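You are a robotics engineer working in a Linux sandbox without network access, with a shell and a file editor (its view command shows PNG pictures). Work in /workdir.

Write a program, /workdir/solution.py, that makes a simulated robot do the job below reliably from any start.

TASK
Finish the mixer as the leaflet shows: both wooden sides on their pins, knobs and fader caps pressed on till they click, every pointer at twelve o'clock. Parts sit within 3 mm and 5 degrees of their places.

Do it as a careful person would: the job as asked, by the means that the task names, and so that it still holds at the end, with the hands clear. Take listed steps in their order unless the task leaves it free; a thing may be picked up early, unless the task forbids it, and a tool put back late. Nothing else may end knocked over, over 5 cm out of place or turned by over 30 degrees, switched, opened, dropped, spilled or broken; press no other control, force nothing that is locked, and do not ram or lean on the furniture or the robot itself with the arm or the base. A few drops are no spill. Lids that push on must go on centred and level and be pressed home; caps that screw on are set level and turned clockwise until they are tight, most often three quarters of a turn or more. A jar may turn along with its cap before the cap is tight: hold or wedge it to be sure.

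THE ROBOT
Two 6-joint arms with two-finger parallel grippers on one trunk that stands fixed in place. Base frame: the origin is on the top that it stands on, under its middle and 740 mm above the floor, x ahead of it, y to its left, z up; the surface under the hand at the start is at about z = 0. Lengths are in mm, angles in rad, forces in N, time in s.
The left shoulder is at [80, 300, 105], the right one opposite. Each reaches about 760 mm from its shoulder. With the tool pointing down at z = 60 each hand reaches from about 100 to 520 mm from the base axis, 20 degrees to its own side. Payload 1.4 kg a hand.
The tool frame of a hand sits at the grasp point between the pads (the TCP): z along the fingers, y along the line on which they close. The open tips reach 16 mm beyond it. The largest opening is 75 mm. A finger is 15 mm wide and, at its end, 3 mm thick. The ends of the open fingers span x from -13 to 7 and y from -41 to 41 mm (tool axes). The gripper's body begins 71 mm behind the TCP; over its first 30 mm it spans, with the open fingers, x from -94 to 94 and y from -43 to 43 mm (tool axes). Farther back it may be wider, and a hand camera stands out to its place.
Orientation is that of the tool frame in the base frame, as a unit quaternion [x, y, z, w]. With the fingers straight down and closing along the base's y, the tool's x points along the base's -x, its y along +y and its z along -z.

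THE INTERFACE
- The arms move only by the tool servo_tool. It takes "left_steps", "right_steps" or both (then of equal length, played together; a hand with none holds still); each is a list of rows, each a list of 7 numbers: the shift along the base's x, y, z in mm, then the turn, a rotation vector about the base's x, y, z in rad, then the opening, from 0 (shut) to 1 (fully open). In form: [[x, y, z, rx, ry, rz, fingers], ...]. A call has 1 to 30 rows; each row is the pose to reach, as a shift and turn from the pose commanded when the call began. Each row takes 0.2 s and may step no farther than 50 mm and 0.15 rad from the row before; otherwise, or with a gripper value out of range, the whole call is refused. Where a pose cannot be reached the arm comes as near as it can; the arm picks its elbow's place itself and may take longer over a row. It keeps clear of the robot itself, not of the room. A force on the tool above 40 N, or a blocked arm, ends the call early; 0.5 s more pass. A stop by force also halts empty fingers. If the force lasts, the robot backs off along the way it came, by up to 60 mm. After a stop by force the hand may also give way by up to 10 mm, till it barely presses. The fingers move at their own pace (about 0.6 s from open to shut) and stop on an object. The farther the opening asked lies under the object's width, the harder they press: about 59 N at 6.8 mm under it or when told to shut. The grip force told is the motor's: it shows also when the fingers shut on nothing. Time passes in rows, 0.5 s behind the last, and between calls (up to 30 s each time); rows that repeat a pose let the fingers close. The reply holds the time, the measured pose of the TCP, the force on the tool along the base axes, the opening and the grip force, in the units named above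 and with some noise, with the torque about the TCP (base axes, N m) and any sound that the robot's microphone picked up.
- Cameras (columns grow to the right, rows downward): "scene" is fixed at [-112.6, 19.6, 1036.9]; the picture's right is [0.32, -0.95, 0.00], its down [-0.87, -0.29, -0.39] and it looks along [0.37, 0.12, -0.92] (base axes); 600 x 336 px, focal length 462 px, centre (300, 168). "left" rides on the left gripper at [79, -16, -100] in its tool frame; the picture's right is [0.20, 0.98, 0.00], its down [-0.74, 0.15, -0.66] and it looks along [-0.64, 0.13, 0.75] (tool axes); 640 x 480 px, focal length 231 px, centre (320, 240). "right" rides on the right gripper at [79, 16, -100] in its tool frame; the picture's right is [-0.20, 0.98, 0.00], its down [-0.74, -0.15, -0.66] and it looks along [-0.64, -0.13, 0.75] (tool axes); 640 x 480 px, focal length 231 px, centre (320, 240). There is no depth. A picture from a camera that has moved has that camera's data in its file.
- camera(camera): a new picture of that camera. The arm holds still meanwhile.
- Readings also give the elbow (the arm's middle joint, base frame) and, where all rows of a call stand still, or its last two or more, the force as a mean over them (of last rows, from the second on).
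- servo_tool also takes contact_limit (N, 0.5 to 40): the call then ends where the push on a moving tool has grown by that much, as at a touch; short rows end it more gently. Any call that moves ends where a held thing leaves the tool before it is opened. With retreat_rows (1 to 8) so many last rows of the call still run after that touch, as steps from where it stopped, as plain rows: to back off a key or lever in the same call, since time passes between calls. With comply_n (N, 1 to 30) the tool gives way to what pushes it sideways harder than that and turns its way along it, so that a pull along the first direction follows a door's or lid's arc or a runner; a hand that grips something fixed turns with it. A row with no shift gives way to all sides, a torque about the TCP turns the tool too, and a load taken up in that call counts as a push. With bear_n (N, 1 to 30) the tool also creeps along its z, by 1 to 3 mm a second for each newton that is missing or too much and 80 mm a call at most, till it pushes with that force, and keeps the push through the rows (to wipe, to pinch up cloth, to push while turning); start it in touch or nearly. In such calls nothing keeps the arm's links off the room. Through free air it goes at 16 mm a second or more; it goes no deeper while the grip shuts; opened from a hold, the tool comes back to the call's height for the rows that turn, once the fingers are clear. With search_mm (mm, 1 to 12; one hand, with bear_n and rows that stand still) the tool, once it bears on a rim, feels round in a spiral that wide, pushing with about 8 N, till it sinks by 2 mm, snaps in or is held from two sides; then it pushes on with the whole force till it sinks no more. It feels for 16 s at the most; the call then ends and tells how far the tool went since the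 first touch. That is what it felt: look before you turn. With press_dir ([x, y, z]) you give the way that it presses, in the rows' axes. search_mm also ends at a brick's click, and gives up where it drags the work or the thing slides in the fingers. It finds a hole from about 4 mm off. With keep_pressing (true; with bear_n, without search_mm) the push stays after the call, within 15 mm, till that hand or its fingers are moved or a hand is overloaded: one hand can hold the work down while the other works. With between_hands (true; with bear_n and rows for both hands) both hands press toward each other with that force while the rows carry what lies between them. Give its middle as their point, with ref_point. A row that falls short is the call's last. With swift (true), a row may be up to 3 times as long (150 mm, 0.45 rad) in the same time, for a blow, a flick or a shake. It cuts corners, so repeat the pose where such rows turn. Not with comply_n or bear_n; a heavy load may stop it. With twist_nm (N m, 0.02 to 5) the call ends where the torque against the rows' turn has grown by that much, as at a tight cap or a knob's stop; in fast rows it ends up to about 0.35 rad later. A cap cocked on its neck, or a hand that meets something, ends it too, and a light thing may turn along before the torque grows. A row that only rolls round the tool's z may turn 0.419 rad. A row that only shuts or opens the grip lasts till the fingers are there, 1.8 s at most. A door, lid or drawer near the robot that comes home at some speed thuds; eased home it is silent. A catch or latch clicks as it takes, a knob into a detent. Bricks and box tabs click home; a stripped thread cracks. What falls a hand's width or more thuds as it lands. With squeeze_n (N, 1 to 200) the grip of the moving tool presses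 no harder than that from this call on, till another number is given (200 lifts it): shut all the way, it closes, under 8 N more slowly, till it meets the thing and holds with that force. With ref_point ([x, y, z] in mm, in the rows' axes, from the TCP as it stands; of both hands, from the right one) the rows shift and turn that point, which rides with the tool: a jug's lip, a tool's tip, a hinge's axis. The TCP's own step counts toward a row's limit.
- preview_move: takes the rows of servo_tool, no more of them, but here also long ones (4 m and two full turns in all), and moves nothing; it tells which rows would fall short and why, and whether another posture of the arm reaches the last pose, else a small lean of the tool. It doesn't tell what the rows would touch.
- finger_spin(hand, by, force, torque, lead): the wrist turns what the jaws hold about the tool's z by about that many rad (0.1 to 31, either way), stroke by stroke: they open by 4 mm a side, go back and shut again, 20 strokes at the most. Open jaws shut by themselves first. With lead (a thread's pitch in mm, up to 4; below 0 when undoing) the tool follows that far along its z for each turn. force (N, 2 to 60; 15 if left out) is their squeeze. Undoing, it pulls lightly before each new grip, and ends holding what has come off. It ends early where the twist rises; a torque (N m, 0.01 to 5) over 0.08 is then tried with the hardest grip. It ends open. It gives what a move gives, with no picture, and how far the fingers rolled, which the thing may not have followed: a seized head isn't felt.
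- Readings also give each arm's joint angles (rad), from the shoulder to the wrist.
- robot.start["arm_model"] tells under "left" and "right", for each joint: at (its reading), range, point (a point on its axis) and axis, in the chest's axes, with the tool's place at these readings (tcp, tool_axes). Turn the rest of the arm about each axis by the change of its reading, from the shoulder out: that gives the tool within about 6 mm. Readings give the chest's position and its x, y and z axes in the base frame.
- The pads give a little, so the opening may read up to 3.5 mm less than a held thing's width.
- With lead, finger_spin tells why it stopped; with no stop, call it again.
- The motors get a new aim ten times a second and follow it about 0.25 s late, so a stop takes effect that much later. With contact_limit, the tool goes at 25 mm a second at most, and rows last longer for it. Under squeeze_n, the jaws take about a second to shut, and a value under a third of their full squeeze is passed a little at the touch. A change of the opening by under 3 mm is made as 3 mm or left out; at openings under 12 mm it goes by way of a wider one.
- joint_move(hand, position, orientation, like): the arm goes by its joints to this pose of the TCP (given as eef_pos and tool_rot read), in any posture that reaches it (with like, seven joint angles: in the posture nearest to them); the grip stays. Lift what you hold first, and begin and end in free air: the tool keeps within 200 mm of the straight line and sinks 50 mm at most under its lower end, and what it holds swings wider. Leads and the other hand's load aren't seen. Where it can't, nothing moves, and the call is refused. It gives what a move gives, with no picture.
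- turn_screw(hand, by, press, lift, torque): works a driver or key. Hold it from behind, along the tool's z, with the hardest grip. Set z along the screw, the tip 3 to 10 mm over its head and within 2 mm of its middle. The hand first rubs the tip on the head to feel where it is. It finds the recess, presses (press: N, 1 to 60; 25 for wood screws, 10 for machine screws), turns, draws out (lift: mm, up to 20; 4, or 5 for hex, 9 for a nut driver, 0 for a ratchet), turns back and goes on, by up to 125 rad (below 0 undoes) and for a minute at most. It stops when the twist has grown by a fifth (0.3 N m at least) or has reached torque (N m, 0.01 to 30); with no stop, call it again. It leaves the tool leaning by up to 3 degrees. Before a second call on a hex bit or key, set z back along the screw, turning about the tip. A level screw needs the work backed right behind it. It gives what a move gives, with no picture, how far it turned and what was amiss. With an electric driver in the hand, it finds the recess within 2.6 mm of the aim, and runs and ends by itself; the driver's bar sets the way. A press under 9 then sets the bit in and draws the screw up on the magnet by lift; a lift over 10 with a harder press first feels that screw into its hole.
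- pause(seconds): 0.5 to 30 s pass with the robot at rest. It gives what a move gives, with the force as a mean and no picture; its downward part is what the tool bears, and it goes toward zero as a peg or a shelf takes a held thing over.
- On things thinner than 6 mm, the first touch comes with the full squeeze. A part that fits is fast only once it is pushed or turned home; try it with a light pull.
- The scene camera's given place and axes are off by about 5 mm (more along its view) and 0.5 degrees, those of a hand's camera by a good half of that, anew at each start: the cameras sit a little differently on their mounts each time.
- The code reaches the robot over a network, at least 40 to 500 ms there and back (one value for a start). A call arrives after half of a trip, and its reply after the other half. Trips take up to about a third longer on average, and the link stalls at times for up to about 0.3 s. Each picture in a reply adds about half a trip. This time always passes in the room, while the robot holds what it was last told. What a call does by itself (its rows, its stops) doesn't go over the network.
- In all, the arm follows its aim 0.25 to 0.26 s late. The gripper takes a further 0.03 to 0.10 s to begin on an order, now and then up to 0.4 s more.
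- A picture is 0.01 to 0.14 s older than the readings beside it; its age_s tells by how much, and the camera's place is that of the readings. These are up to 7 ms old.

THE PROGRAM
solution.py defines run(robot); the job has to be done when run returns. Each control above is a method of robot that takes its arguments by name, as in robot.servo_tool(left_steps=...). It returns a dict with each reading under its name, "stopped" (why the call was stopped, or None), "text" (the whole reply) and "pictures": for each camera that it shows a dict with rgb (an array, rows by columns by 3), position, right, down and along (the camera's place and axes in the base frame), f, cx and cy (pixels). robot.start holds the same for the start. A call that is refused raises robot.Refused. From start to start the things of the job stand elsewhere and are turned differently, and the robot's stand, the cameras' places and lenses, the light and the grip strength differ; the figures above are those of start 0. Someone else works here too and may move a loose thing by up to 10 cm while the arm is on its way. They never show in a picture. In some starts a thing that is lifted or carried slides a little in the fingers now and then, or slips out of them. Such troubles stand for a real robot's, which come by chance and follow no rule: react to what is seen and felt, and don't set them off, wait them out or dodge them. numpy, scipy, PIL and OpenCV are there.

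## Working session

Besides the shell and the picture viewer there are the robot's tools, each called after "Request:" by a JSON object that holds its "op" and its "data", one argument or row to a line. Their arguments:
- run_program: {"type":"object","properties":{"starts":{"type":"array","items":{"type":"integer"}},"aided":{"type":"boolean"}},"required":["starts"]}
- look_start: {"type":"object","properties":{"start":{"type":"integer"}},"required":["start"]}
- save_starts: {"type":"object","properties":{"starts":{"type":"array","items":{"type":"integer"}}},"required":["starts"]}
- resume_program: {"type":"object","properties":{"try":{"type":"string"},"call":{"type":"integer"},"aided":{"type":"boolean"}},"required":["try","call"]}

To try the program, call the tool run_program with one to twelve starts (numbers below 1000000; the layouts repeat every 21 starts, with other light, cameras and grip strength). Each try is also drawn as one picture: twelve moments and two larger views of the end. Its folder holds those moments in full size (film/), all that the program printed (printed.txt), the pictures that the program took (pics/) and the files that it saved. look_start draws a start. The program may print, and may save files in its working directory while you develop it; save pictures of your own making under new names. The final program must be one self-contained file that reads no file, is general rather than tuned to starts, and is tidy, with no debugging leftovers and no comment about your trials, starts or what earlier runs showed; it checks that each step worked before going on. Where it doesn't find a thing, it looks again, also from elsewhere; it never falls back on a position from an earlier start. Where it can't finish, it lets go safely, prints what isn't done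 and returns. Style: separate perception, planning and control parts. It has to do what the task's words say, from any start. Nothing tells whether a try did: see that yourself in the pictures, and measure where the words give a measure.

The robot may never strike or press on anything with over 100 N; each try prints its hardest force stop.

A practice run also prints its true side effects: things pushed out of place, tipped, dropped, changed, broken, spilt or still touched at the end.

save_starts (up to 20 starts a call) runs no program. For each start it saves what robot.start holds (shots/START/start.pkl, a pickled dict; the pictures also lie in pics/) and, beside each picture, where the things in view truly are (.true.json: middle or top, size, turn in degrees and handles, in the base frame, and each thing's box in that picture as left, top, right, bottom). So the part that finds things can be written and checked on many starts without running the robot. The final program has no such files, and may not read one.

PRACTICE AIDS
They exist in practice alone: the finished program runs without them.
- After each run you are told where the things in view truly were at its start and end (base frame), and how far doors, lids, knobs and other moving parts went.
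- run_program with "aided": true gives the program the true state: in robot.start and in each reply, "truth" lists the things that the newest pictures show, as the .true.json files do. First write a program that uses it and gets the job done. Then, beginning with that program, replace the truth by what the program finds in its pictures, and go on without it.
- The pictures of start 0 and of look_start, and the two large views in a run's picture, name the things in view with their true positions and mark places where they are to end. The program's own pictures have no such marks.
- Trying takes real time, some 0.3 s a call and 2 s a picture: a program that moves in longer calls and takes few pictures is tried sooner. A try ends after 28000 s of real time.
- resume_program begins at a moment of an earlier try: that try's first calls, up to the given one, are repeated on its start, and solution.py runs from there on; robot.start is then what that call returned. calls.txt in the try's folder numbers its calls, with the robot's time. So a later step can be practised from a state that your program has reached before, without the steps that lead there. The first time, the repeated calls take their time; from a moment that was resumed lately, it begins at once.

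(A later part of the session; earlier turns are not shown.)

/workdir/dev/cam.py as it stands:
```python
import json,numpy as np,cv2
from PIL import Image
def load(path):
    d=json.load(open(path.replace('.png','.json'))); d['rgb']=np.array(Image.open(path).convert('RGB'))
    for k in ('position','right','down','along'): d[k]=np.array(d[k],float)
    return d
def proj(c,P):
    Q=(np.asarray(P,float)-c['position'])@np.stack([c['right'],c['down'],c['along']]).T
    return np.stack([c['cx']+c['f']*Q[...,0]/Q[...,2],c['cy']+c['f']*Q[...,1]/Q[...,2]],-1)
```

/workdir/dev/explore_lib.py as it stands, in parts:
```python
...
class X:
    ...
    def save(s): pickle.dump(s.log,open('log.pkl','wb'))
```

View /workdir/tmp/a.png

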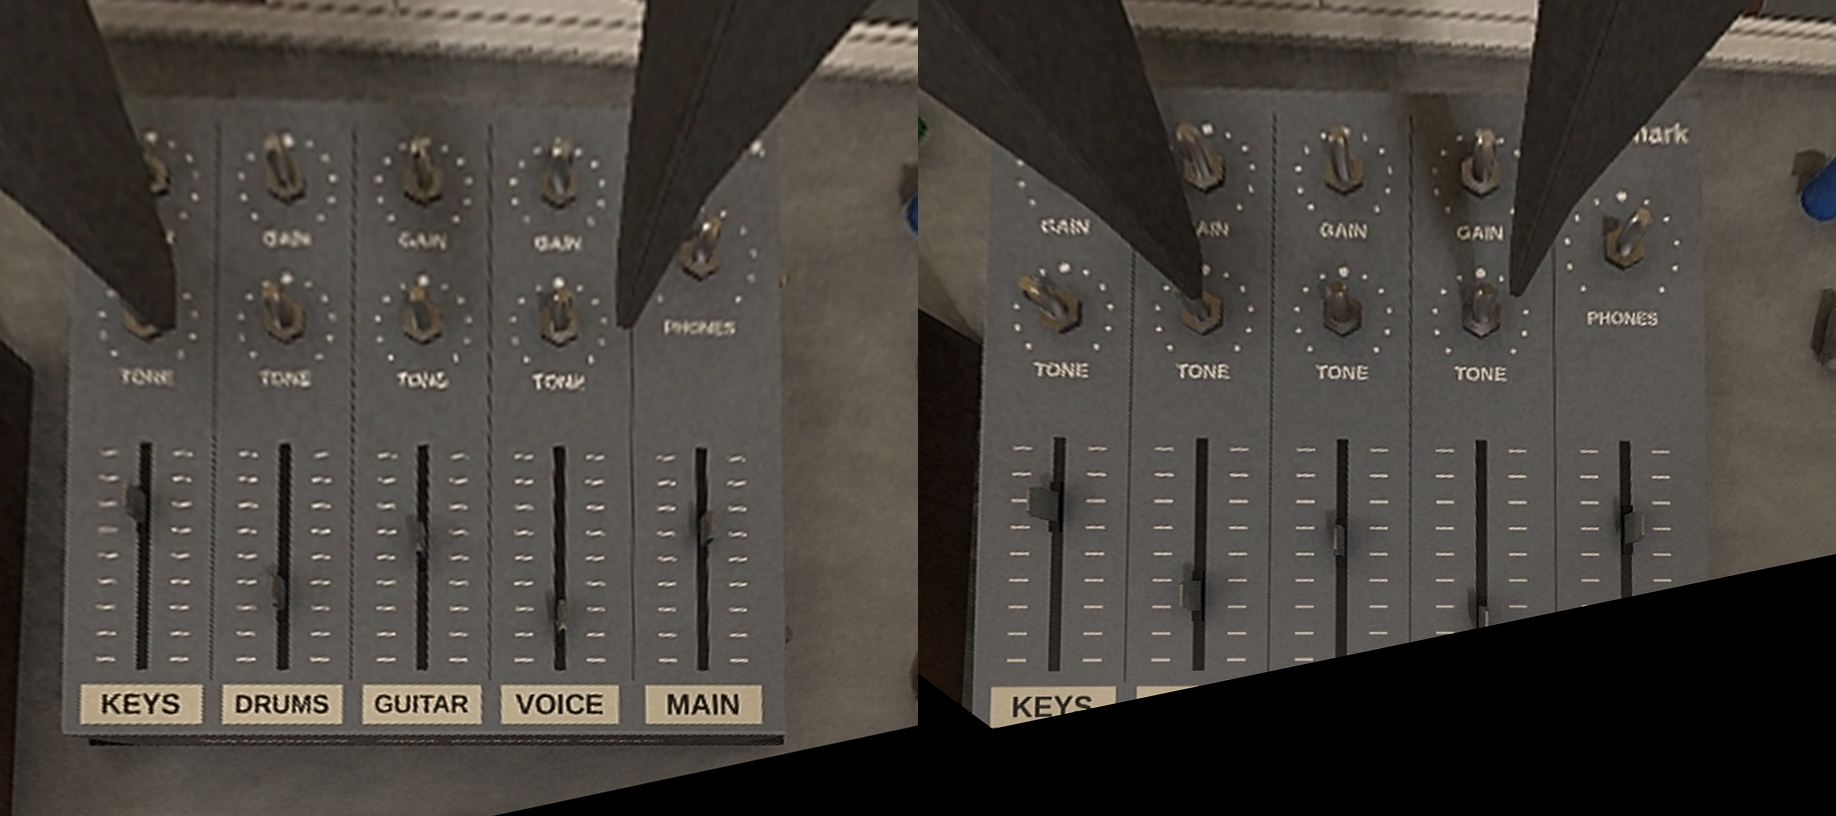

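```bash
cd /workdir; cat > dev/ba.py <<'E'
import sys; sys.path.insert(0,'/workdir/dev')
from cam import *
from scipy.optimize import least_squares
from scipy.spatial.transform import Rotation as Rot
from scipy.spatial import cKDTree
import pickle
CH=[-81,-40.5,0,40.5,82]
def model():
    P=[];tag=[]
    for i,x in enumerate(CH):
        for s in (-1,1):
            for k in range(9): P.append((x+s*10.5,-72+7.5*k)); tag.append(('t',i,s,k))
    cs=[(x,y,13) for y in (69,27) for x in CH[:4]]+[(CH[4],48,16)]
    for j,(x,y,r) in enumerate(cs):
        for k in range(-5,6):
            a=np.radians(30*k); P.append((x+r*np.sin(a),y+r*np.cos(a))); tag.append(('d',j,k))
    return np.array(P),tag
def blobs(rgb):
    g=rgb.astype(np.float32).mean(2)
    bg=cv2.medianBlur(g.astype(np.uint8),11).astype(np.float32)
    d=g-bg
    m=(d>np.maximum(14,0.22*bg)).astype(np.uint8)
    n,lab,st,ce=cv2.connectedComponentsWithStats(m)
    out=[]
    for i in range(1,n):
        x,y,w,h,a=st[i]
        if a>90 or x<2 or y<2 or x+w>638 or y+h>478: continue
        sl=np.s_[y-1:y+h+1,x-1:x+w+1]
        mm=cv2.dilate((lab[sl]==i).astype(np.uint8),np.ones((3,3),np.uint8))
        wt=np.clip(d[sl],0,None)*mm
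        yy,xx=np.mgrid[sl]
        out.append(((wt*xx).sum()/wt.sum()+.5,(wt*yy).sum()/wt.sum()+.5))
    return np.array(out)
def pr(p,P3,K):
    Q=Rot.from_rotvec(p[:3]).apply(P3)+p[3:6]
    xy=Q[:,:2]/Q[:,2:]; r2=(xy**2).sum(1,keepdims=True)
    return K[1:3]+K[0]*xy*(1+K[3]*r2)
if __name__=='__main__':
    P,tag=model(); obs=[];poses=[]
    names=['006','008','011','013','015','017','019','022','024','026','031']
    for f in names:
        c=load(f'/workdir/runs/004_start0/pics/{f}_left.png')
        B=blobs(c['rgb']); tree=cKDTree(B)
        Rc=np.stack([c['right'],c['down'],c['along']]); K=np.array([c['f'],320,240,0])
        P3=np.c_[P,np.zeros(len(P))]
        best=None
        for yaw in np.arange(-95,-84,1.):
          Rm=Rot.from_euler('z',yaw,degrees=True).as_matrix()
          for z in (42,47,52):
           for dx in np.arange(-14,15,1.5):
            for dy in np.arange(-14,20,1.5):
                W=P3@Rm.T+[351+dx,87+dy,z]
                d,_=tree.query(proj(c,W),distance_upper_bound=3)
                sc=np.exp(-d**2/4).sum()
                if best is None or sc>best[0]: best=(sc,Rm,np.array([351+dx,87+dy,z]))
        _,Rm,t=best
        p=np.r_[Rot.from_matrix(Rc@Rm).as_rotvec(),Rc@(t-c['position'])]
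        for th in (3,2.5,2,2):
            d,j=tree.query(pr(p,P3,K)); ok=d<th
            p=least_squares(lambda p:(pr(p,P3[ok],K)-B[j[ok]]).ravel(),p,loss='soft_l1',f_scale=.5).x
        print(f,round(best[0]),best[2],ok.sum(),np.sqrt(np.mean(d[ok]**2)).round(2))
        obs.append((np.where(ok)[0],B[j[ok]],B)); poses.append(p)
    pickle.dump((obs,poses,names),open('/workdir/tmp/ba.pkl','wb'))
E
time python3 dev/ba.py
```

```text
006 103 [349. 100.  47.] 154 0.8
008 73 [353.5 104.5  42. ] 135 0.81
011 117 [349.   98.5  47. ] 149 0.76
013 103 [349.   98.5  47. ] 144 0.71
015 97 [349.  97.  47.] 137 0.69
017 92 [347.5  97.   47. ] 136 0.7
019 51 [350.5  97.   52. ] 117 0.85
022 44 [349.  97.  47.] 88 1.01
024 96 [350.5  95.5  47. ] 128 0.72
026 56 [349.  94.  42.] 118 0.88
031 62 [350.5  89.5  42. ] 111 0.9
real	0m11.977s
user	0m11.946s
sys	0m0.099s
```

```bash
cd /workdir; cat > dev/ba2.py <<'E'
import sys; sys.path.insert(0,'/workdir/dev')
from ba import *
obs,poses,names=pickle.load(open('/workdir/tmp/ba.pkl','rb'))
def pm(m):
    ch=list(m[:4])+[m[4]]; P=[]
    for i,x in enumerate(ch):
        for s in (-1,1):
            for k in range(9): P.append((x+s*m[5],-72+7.5*k))
    cs=[(x,y,m[9]) for y in (m[6],m[7]) for x in ch[:4]]+[(m[12],m[8],m[10])]
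    for j,(x,y,r) in enumerate(cs):
        for k in range(-5,6):
            a=np.radians(m[11]*k); P.append((x+r*np.sin(a),y+r*np.cos(a)))
    return np.c_[np.array(P),np.zeros(len(P))]
m0=np.array([-81,-40.5,0,40.5,82,10.5,69,27,48,13,16,29,82])
x=np.r_[m0,231.1,320,240,0,np.concatenate(poses)]
def res(x):
    P=pm(x[:13]); K=x[13:17]; r=[[100*x[2]]]
    if FIX: r.append(100*(K-[231.1,320,240,0]))
    for i,(idx,uv,B) in enumerate(obs): r.append((pr(x[17+6*i:23+6*i],P[idx],K)-uv).ravel())
    return np.concatenate(r)
for FIX in (0,0,0,1):
    s=least_squares(res,x,loss='soft_l1',f_scale=.3,x_scale='jac'); x=s.x
    print(np.round(x[:17],3),np.median(np.abs(s.fun)),np.sqrt(np.mean(s.fun**2)))
    P=pm(x[:13])
    for i,(idx,uv,B) in enumerate(obs):
        d,j=cKDTree(B).query(pr(x[17+6*i:23+6*i],P,x[13:17])); ok=d<1.0; obs[i]=(np.where(ok)[0],B[j[ok]],B)
print([len(o[0]) for o in obs])
# mean residual per point in mm
_,tag=model(); acc={}
for i,(idx,uv,B) in enumerate(obs):
    p=x[17+6*i:23+6*i];K=x[13:17]; R=Rot.from_rotvec(p[:3]).as_matrix()
    o=-R.T@p[3:]; d=np.c_[(uv-K[1:3])/K[0],np.ones(len(uv))]@R; W=o+d*(-o[2]/d[:,2:])
    for k,w in zip(idx,W): acc.setdefault(k,[]).append(w[:2]-P[k,:2])
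for k in sorted(acc):
    if k%9==0 or k>=90 and (k-90)//11 in (5,8): print(tag[k],np.round(np.median(acc[k],0),2),len(acc[k]))
pickle.dump((x,names),open('/workdir/tmp/ba2.pkl','wb'))
E
time python3 dev/ba2.py
```

```text
[-79.933 -39.974   0.     39.93   81.842  10.483  68.955  27.     47.934
  13.446  16.427  27.153  81.819 230.52  320.251 239.402  -0.   ] 0.0653615008844497 0.3064750203912603
[-79.935 -39.98   -0.     39.941  81.878  10.485  68.939  26.951  47.909
  13.485  16.487  27.007  81.872 230.514 320.21  239.616  -0.   ] 0.06316982136064553 0.12264373537020934
[-79.935 -39.98    0.     39.941  81.878  10.485  68.939  26.951  47.909
  13.485  16.487  27.007  81.872 230.514 320.21  239.616  -0.   ] 0.0631697960134261 0.12264373554116316
[-79.926 -39.982  -0.     39.951  81.919  10.488  68.916  26.946  47.906
  13.483  16.491  27.005  81.872 231.1   320.    240.      0.   ] 0.06438923494357596 0.12350084499638728
[174, 152, 172, 165, 162, 160, 159, 144, 142, 142, 129]
('t', 0, -1, 0) [0.07 0.06] 10
('t', 0, 1, 0) [-0.07  0.07] 10
('t', 1, -1, 0) [-0.06  0.06] 9
('t', 1, 1, 0) [0.04 0.06] 9
('t', 2, -1, 0) [-0.    0.06] 7
('t', 2, 1, 0) [-0.01  0.05] 6
('t', 3, -1, 0) [-0.01  0.05] 6
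('t', 3, 1, 0) [0.01 0.05] 6
('t', 4, -1, 0) [0.02 0.04] 5
('t', 4, 1, 0) [-0.02  0.04] 6
('d', 0, -5) [-0.04 -0.07] 6
('d', 0, 4) [0.04 0.13] 9
('d', 1, 2) [-0.02 -0.04] 9
('d', 2, 0) [0.13 0.1 ] 3
('d', 3, -2) [-0.09  0.05] 10
('d', 4, -4) [ 0.01 -0.02] 8
('d', 4, 5) [ 0.06 -0.06] 9
('d', 5, -5) [-0.02 -0.06] 10
('d', 5, -4) [ 0.05 -0.11] 11
('d', 5, -3) [ 0.05 -0.07] 11
('d', 5, -2) [0.03 0.  ] 11
('d', 5, -1) [-0.    0.02] 5
('d', 5, 0) [0.03 0.  ] 9
('d', 5, 1) [0.02 0.02] 10
('d', 5, 2) [0.04 0.01] 9
('d', 5, 3) [-0.03  0.11] 9
('d', 5, 4) [-0.01  0.01] 10
('d', 5, 5) [-0.01 -0.06] 10
('d', 6, 1) [0.01 0.05] 11
('d', 7, -1) [-0.03  0.01] 11
('d', 8, -5) [-0.03 -0.  ] 9
('d', 8, -4) [-0.01  0.06] 6
('d', 8, -3) [-0.07 -0.04] 6
('d', 8, -2) [ 0.02 -0.06] 6
('d', 8, -1) [-0.03  0.01] 6
('d', 8, 0) [ 0.01 -0.03] 6
('d', 8, 1) [ 0.06 -0.08] 7
('d', 8, 2) [-0.05 -0.11] 7
('d', 8, 3) [-0.02  0.03] 10
('d', 8, 4) [-0.02  0.04] 9
('d', 8, 5) [0.05 0.  ] 10
real	0m2.655s
user	0m4.976s
sys	0m0.059s
```

```bash
cd /workdir; cat > dev/meas.py <<'E'
import sys; sys.path.insert(0,'/workdir/dev')
from ba import *
x,names=pickle.load(open('/workdir/tmp/ba2.pkl','rb'))
K=np.array([231.1,320,240,0])
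def rect(name,o,ex,ey,w,h,s,grid=10,gain=1.6):
    i=names.index(name); p=x[17+6*i:23+6*i]; c=load(f'/workdir/runs/004_start0/pics/{name}_left.png')
    v,u=np.mgrid[0:int(h*s),0:int(w*s)]
    P=np.array(o,float)+(u[...,None]+.5)/s*np.array(ex)+(h-(v[...,None]+.5)/s)*np.array(ey)
    uv=(pr(p,P.reshape(-1,3),K)-.5).reshape(u.shape+(2,)).astype(np.float32)
    im=cv2.remap(c['rgb'],uv[...,0],uv[...,1],cv2.INTER_CUBIC)
    im=(255*np.clip(im/255.*gain,0,1)**.75).astype(np.uint8)
    a0=np.dot(o,ex); b0=np.dot(o,ey)
    for a in np.arange(np.ceil(a0/grid)*grid,a0+w,grid):
        cv2.putText(im,str(int(a)),(int((a-a0)*s),10),0,.35,(255,255,0))
        for b in np.arange(np.ceil(b0/grid)*grid,b0+h,grid):
            cv2.circle(im,(int((a-a0)*s),int((h-(b-b0))*s)),1,(255,0,0),-1)
    for b in np.arange(np.ceil(b0/grid)*grid,b0+h,grid): cv2.putText(im,str(int(b)),(0,int((h-(b-b0))*s)),0,.35,(255,255,0))
    return im
if __name__=='__main__':
    a=rect('017',(-120,-105,0),(1,0,0),(0,1,0),240,210,3.7)
    b=rect('006',(-120,-105,0),(1,0,0),(0,1,0),240,210,3.7)
    c=rect('031',(-112,-105,-55),(0,1,0),(0,0,1),210,70,8.45,5,3)
    W=np.zeros((a.shape[0]+c.shape[0],1776,3),np.uint8); W[:a.shape[0]]=np.hstack([a,b]); W[a.shape[0]:,:c.shape[1]]=c
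    Image.fromarray(W).save('/workdir/tmp/a.png')
    for i,n in enumerate(names):
        p=x[17+6*i:23+6*i]; c=load(f'/workdir/runs/004_start0/pics/{n}_left.png')
        Rc=np.stack([c['right'],c['down'],c['along']]); Rm=Rc.T@Rot.from_rotvec(p[:3]).as_matrix(); t=c['position']+Rc.T@p[3:]
        print(n,t.round(1),np.degrees(Rot.from_matrix(Rm@Rot.from_euler('z',89,degrees=True).as_matrix()).as_rotvec()).round(2),'cam in mixer',(-Rot.from_rotvec(p[:3]).inv().apply(p[3:])).round(1),c['position'])
E
python3 dev/meas.py
```

```text
006 [349.4 100.5  45.2] [ 2.18  1.33 -0.83] cam in mixer [  19.9 -138.4  181. ] [215.2  73.2 228.4]
008 [350.9 102.8  43.9] [ 2.67  1.11 -0.49] cam in mixer [  19.  -178.2  180.4] [176.4  73.7 226.5]
011 [348.7  98.1  48.2] [ 1.35  1.85 -0.88] cam in mixer [  20.5 -109.7  190.3] [245.2  72.8 241.4]
013 [348.4  97.6  49.1] [ 1.24  2.02 -0.91] cam in mixer [ 19.8 -96.6 187.2] [258.4  73.5 239. ]
015 [347.6  96.8  49.3] [ 0.99  2.11 -0.92] cam in mixer [  6.  -88.4 182.3] [266.   87.5 234.6]
017 [347.1  96.3  49.2] [ 1.03  2.19 -1.  ] cam in mixer [  7.2 -86.9 178.8] [267.   85.8 231. ]
019 [350.  97.  50.] [ 1.22  1.78 -0.98] cam in mixer [ 21.5 -55.4 135.8] [298.8  72.6 187. ]
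022 [348.4  97.9  48.9] [ 1.22  1.94 -0.8 ] cam in mixer [-30.7 -47.2 128. ] [305.4 125.6 179. ]
024 [349.3  95.6  47.5] [ 1.39  1.82 -1.05] cam in mixer [  12.4 -123.   134.2] [230.6  80.  185.2]
026 [346.9  95.4  45.4] [ 1.07  2.06 -0.82] cam in mixer [ -78.4 -121.1  135.2] [230.5 170.8 186.3]
031 [350.5  93.9  46.2] [ 1.33  1.9  -1.06] cam in mixer [-168.2  -37.8  139.3] [317.5 258.8 190.6]
```

View /workdir/tmp/a.png

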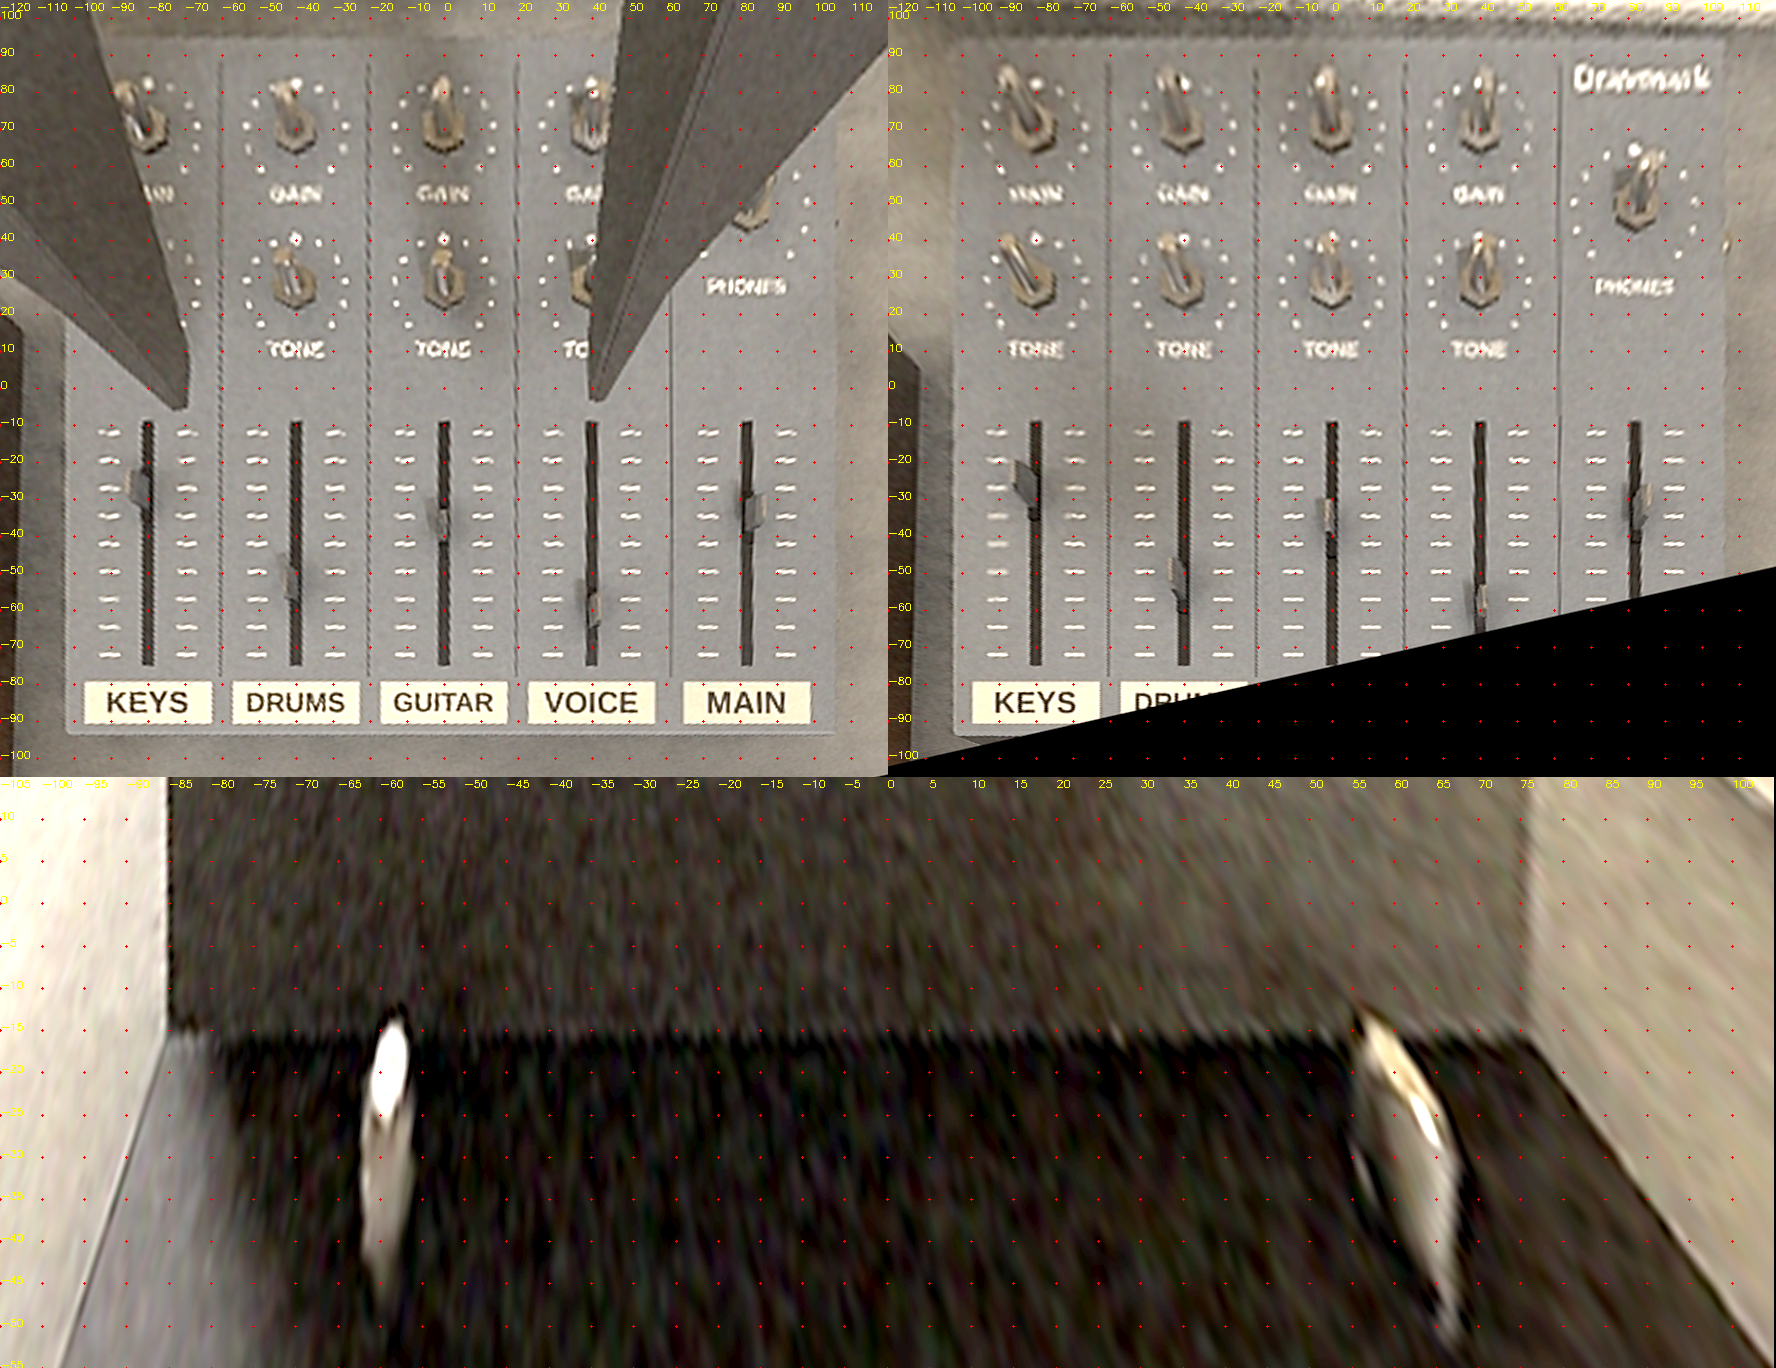

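```bash
cd /workdir; cat > dev/kin0.py <<'E'
import pickle,numpy as np
from scipy.spatial.transform import Rotation as Rot
np.set_printoptions(precision=3,suppress=True,linewidth=150)
def fk(m,q):
    R=np.eye(3);t=np.zeros(3); pts=[];axs=[]
    for i in range(7):
        a=np.array(m['axis'][i]);p=np.array(m['point'][i])
        pts.append(R@p+t);axs.append(R@a)
        if not a.any(): continue
        a=a/np.linalg.norm(a)
        Ri=Rot.from_rotvec(a*(q[i]-m['at'][i])).as_matrix()
        t=t+R@(p-Ri@p);R=R@Ri
    return R@np.array(m['tcp'])+t,R@np.array(m['tool_axes']).T,np.array(pts),np.array(axs)
if __name__=='__main__':
  for s in (0,3,6):
    d=pickle.load(open(f'/workdir/shots/{s}/start.pkl','rb'))
    for h in ('left','right'):
        m=d['arm_model'][h]
        p,R,pts,axs=fk(m,[0,0,0,np.pi/2,np.pi/2,np.pi/2,0])
        print(s,h,p,'\n',np.hstack([pts,axs]) if s==0 else '',R.ravel(),d['chest position'])
        c=d['pictures'][h];Rt=Rot.from_quat(d[h+'_tool_rot']).as_matrix()
        print('  cam',Rt.T@(c['position']-d[h+'_eef_pos']),(Rt.T@np.stack([c['right'],c['down'],c['along']]).T).T.ravel())
E
python3 dev/kin0.py; python3 -c "import matplotlib; print(matplotlib.__version__)"
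cat > tmp/lay.py <<'E'
import json,numpy as np,cv2
from PIL import Image
W=np.full((5*290,5*400,3),255,np.uint8)
for s in range(21):
    th={}
    for ss in (s,s+21):
      if ss<40:
        for c in ['scene','left','right']:
            for t in json.load(open(f'shots/{ss}/pics/000_{c}.true.json'))['things']: th[(t['name'],tuple(t['centre']))]=t
    im=np.full((290,400,3),235,np.uint8); k=.26
    P=lambda x,y:(int(200-y*k),int(240-x*k))
    for y in (300,-300):
        cv2.circle(im,P(60,y),int(480*k),(170,170,170)); cv2.circle(im,P(60,y),int(100*k),(170,170,170));cv2.circle(im,P(60,y),3,(0,0,0),-1)
    for t in th.values():
        n=t['name'];x,y,_=t['centre']
        col={'re':(255,0,0),'bl':(0,0,255),'ye':(200,160,0),'wh':(90,90,90),'gr':(0,170,0),'wa':(140,70,20)}.get(n[:2],(0,0,0))
        if 'size' not in t: cv2.circle(im,P(x,y),25,(0,150,150)); continue
        a=np.radians(t['yaw']);c,sn=np.cos(a),np.sin(a);sx,sy,_=t['size']
        pts=[P(x+c*u*sx/2-sn*v*sy/2,y+sn*u*sx/2+c*v*sy/2) for u,v in((1,1),(1,-1),(-1,-1),(-1,1))]
        if n in('mixer','mixer leaflet','modular synthesiser'): cv2.polylines(im,[np.array(pts)],True,col); cv2.line(im,pts[1],pts[2],col,3)
        else: cv2.fillPoly(im,[np.array(pts)],col)
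        if n in ('mixer leaflet','modular synthesiser'): print(s,t)
    cv2.putText(im,str(s),(5,20),0,.7,(0,0,0))
    W[(s//5)*290:(s//5)*290+288,(s%5)*400:(s%5)*400+398]=im[:288,:398]
Image.fromarray(W).save('tmp/a.png')
E
python3 tmp/lay.py
```

```text
0 left [281.037 300.05   83.723] 
 [[ 60.    300.    -40.9     0.      0.     -1.   ]
 [ 80.001 299.985  -0.     -0.      1.      0.   ]
 [ 80.001 299.985   0.      0.      0.      0.   ]
 [ 79.961 299.927 264.046  -0.      1.      0.   ]
 [324.974 299.953 324.036  -0.      1.      0.   ]
 [364.529 300.003 250.047   1.      0.      0.   ]
 [324.952 299.975 214.703  -0.     -0.      1.   ]] [-1.  0.  0.  0.  1.  0. -0.  0. -1.] [0.1, 0.1, 105.0]
  cam [  79.026  -16.209 -100.106] [ 0.205  0.979  0.002 -0.739  0.156 -0.656 -0.642  0.133  0.755]
0 right [ 281.025 -300.021   83.705] 
 [[  60.    -300.     -40.9      0.       0.       1.   ]
 [  80.001 -299.975    0.       0.       1.       0.   ]
 [  80.001 -299.975    0.       0.       0.       0.   ]
 [  79.998 -299.998  264.037    0.       1.      -0.   ]
 [ 324.971 -299.989  324.072    0.       1.      -0.   ]
 [ 364.505 -300.021  250.071   -1.       0.       0.   ]
 [ 325.025 -299.978  214.748    0.       0.      -1.   ]] [-1.  0.  0.  0.  1.  0.  0.  0. -1.] [0.1, 0.1, 105.0]
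  cam [  78.508   16.008 -101.425] [-0.201  0.98  -0.    -0.74  -0.152 -0.655 -0.642 -0.131  0.755]
3 left [280.942 300.04   83.647] 
  [-1. -0. -0. -0.  1.  0.  0.  0. -1.] [0.1, -0.0, 105.0]
  cam [ 79.301 -16.129 -99.723] [ 0.2    0.98  -0.    -0.741  0.151 -0.655 -0.642  0.131  0.756]
3 right [ 281.001 -300.065   83.803] 
  [-1.  0.  0.  0.  1. -0. -0. -0. -1.] [0.1, -0.0, 105.0]
  cam [  78.679   16.584 -102.144] [-0.205  0.979  0.002 -0.741 -0.154 -0.654 -0.64  -0.135  0.757]
6 left [280.997 299.979  83.753] 
  [-1. -0. -0. -0.  1.  0.  0.  0. -1.] [-0.0, 0.0, 105.0]
  cam [ 79.132 -15.544 -99.636] [ 0.202  0.979 -0.    -0.738  0.153 -0.657 -0.643  0.133  0.754]
6 right [ 280.966 -300.051   83.705] 
  [-1. -0. -0.  0.  1.  0.  0.  0. -1.] [-0.0, 0.0, 105.0]
  cam [  79.006   16.306 -101.748] [-0.203  0.979 -0.001 -0.738 -0.154 -0.657 -0.643 -0.133  0.754]
4 {'name': 'modular synthesiser', 'centre': [419.0, -370.0, 72.0], 'size': [390.0, 121.0, 144.0], 'yaw': -90.0, 'tilt': 0, 'foot_top_z': [0.0, 144.0], 'box': [0, 197, 523, 412]}
9 {'name': 'mixer leaflet', 'centre': [610.0, -498.0, 133.0], 'size': [420.0, 193.0, 265.0], 'yaw': -95.0, 'tilt': 0, 'foot_top_z': [0.0, 265.0], 'box': [0, 257, 369, 480]}Traceback (most recent call last):
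  File "<string>", line 1, in <module>
    import matplotlib; print(matplotlib.__version__)
    ^^^^^^^^^^^^^^^^^
ModuleNotFoundError: No module named 'matplotlib'
```

View /workdir/tmp/a.png

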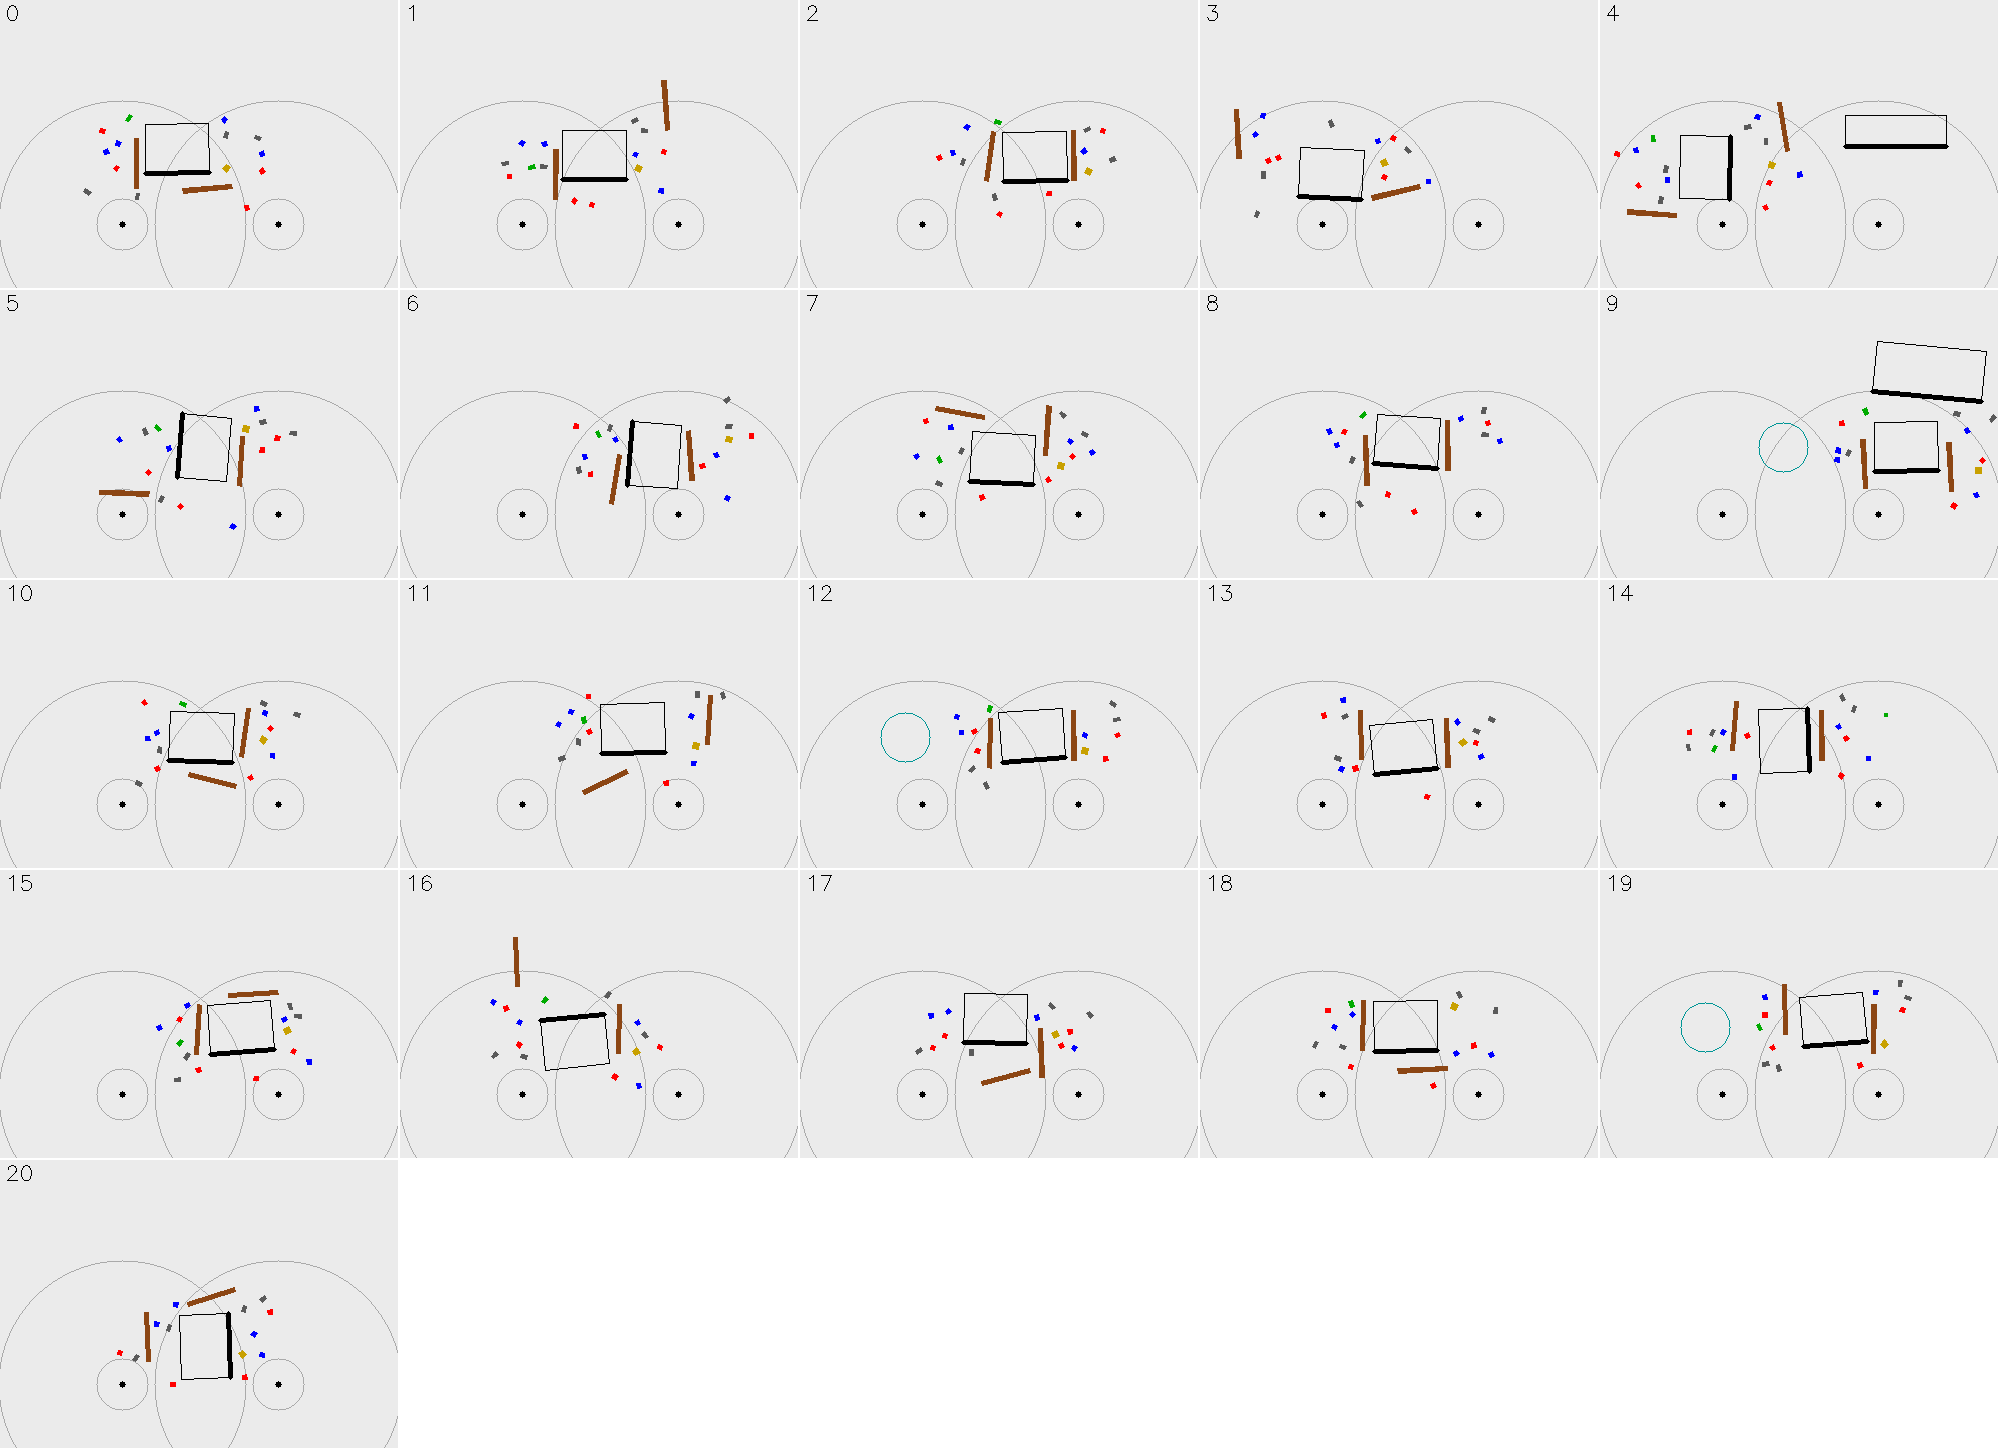

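```bash
cd /workdir; cat > dev/explore_lib.py <<'E'
import numpy as np, pickle, time
from scipy.spatial.transform import Rotation as Rot
np.set_printoptions(precision=3,suppress=True,linewidth=150)
DOWN=np.array([[-1.,0,0],[0,1,0],[0,0,-1]])
def Rz(a): return Rot.from_euler('z',a).as_matrix()
def Ry(a): return Rot.from_euler('y',a).as_matrix()
def Rx(a): return Rot.from_euler('x',a).as_matrix()
rad=np.radians
SIDE={'left':1.,'right':-1.}
LO=np.array([-2.583,-1.536,0.30,-1.536,-1.536,-2.059]); HI=np.array([2.583,2.059,3.054,1.536,1.536,2.059])
def qread(h,a):
    s=SIDE[h]; return np.array([-s*a[0],a[1],a[3],a[4],s*(a[5]-np.pi/2),s*a[6]])
def fk(h,q,full=False):
    b=np.array([60,300*SIDE[h],105.]); R1=Rz(q[0]); sh=b+R1@[20,0,0]
    R2=R1@Ry(q[1]); el=sh+R2@[0,0,264]; R3=R2@Ry(q[2]-np.pi/2); j4=el+R3@[245,0,60]
    R4=R3@Ry(q[3]-np.pi/2); w=j4+R4@[0,0,-74]; R5=R4@Rx(q[4]); R6=R5@Rz(q[5]); p=w+R6@[-44,0,-166.3]
    if full: return p,R6@DOWN,np.array([b,sh,el,j4,w,w]),np.array([R1[:,2],R1[:,1],R1[:,1],R1[:,1],R4[:,0],R5[:,2]])
    return p,R6@DOWN
def jac(h,q):
    p,R,P,A=fk(h,q,True); return np.vstack([np.cross(A,p-P).T,A.T])
def ik(h,p,R):
    R6=R@DOWN; w=np.array(p)-R6@[-44,0,-166.3]-[60,300*SIDE[h],105]
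    q1=np.arctan2(w[1],w[0]); th,q5,q6=Rot.from_matrix(Rz(-q1)@R6).as_euler('YXZ')
    r=np.hypot(w[0],w[1])-20+74*np.sin(th); z=w[2]+74*np.cos(th)
    L=np.hypot(245,60); c=(r*r+z*z-264**2-L*L)/(2*264*L)
    if abs(c)>1: return None
    e=np.arccos(c); q2=np.arctan2(r,z)-np.arctan2(L*np.sin(e),264+L*np.cos(e)); q3=e+np.arctan2(60,245)
    return np.array([q1,q2,q3,th+np.pi-q2-q3,q5,q6])
def ok(q,m=0.03): return q is not None and (q>LO+m).all() and (q<HI-m).all()
def tool(yaw,pitch=0,roll=0): return Rz(rad(yaw))@Ry(-rad(pitch))@Rx(rad(roll))@DOWN
class X:
    def __init__(s,robot):
        s.r=robot; s.last=robot.start; s.grip={'left':1.,'right':1.}; s.log=[('start',{},{k:v for k,v in robot.start.items()})]
        s.cmd={h:s.pose(h) for h in SIDE}
    def call(s,name,**kw):
        r=getattr(s.r,name)(**kw); s.log.append((name,kw,dict(r),dict(s.cmd)))
        if 'left_eef_pos' in r: s.last=r
        return r
    def pose(s,h):
        return np.array(s.last[h+'_eef_pos']),Rot.from_quat(s.last[h+'_tool_rot']).as_matrix()
    def q(s,h): return qread(h,s.last[h+'_joint angles'])
    def poses(s,h,poses,g=None,quiet=False,**kw):
        if g is not None: s.grip[h]=g
        for i in range(0,len(poses),30):
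            p0,R0=s.cmd[h]
            rows=[[float(v) for v in list(p-p0)+list(Rot.from_matrix(R@R0.T).as_rotvec())+[s.grip[h]]] for p,R in poses[i:i+30]]
            s.cmd[h]=poses[i:i+30][-1]
            r=s.call('servo_tool',**{h+'_steps':rows},**kw)
        p,R=s.pose(h)
        extra=[l for l in r['text'].split('\n') if not l.startswith(('clock','left_','right_','chest','left joints','right joints'))]
        if not quiet: print(h[0],'at',p,'lag',p-s.cmd[h][0],'dq',((s.q(h)-ik(h,*s.cmd[h]))*1000).round(),'F',r[h+'_wrist_force'],'op',r[h+'_opening'],r['stopped'] or '',r['clock'],extra or '')
        return r
    def line(s,h,p,R=None,step=40,hold=1,n=None,**kw):
        p0,R0=s.cmd[h]; R=R0 if R is None else R; p=np.array(p,float)
        rv=Rot.from_matrix(R@R0.T).as_rotvec()
        n=n or max(1,int(np.ceil(max(np.linalg.norm(p-p0)/step,np.linalg.norm(rv)/0.14))))
        P=[(p0+(p-p0)*(i+1)/n,Rot.from_rotvec(rv*(i+1)/n).as_matrix()@R0) for i in range(n)]
        return s.poses(h,P+[P[-1]]*hold,**kw)
    def rel(s,h,d,**kw): return s.line(h,s.cmd[h][0]+np.array(d),**kw)
    def joint(s,h,p,R,hold=1,**kw):
        q0=ik(h,*s.cmd[h]); q1=ik(h,p,R)
        for n in range(1,90):
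            P=[fk(h,q0+(q1-q0)*i/n) for i in range(n+1)]
            if all(np.linalg.norm(a[0]-b[0])<45 and Rot.from_matrix(a[1]@b[1].T).magnitude()<.14 for a,b in zip(P,P[1:])): break
        return s.poses(h,P[1:]+[P[-1]]*hold,**kw)
    def pic(s,c): return s.call('camera',camera=c)['pictures'][c]
    def save(s): pickle.dump(s.log,open('log.pkl','wb'))
E
cat > dev/e2.py <<'E'
def run(robot):
    x=X(robot)
    for h in SIDE:
        q=x.q(h); print(fk(h,q)[0],x.pose(h)[0],q,ik(h,*x.pose(h)))
    rng=np.random.default_rng(1)
    for h in SIDE:
        s=SIDE[h]; home=x.cmd[h]
        x.joint(h,[300,s*200,130],tool(-s*20))
        x.joint(h,[280,s*40,110],tool(-s*50)); x.pic(h)
        if h=='left':
            for ax in range(3):
                for d in [1,1,1,1,2,2,2,2,-1,-1,-1,-1,-2,-2,-2,-2,-2,-2,4]:
                    x.rel(h,np.eye(3)[ax]*d,hold=2)
                x.pic(h)
            for i in range(3):
                r=x.call('pause',seconds=3); print(x.pose(h)[0],r[h+'_wrist_force'])
        k=0
        while k<22:
            yaw=-s*50+rng.uniform(-105,105); pitch=rng.choice([0,0,15,30]); roll=rng.choice([0,0,-15,15])
            R=tool(yaw,pitch,roll); p=np.array([rng.uniform(200,370),rng.uniform(-100,100)+s*30,rng.uniform(105,135)])
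            if not ok(ik(h,p,R),.06): continue
            c=p+R@[79,-16*s,-100]; d=np.array([281,-50,46])-c; d/=np.linalg.norm(d)
            if d@(R@[-.3,0,.95])<.82: continue
            mid=(ik(h,*x.cmd[h])+ik(h,p,R))/2
            if fk(h,mid)[0][2]<98: continue
            k+=1; x.joint(h,p,R,hold=2); x.pic(h)
        x.joint(h,[300,s*200,140],tool(-s*20)); x.joint(h,*home)
    x.pic('scene')
    x.save()
E
cat dev/explore_lib.py dev/e2.py > solution.py
```

```text
(no output)
```

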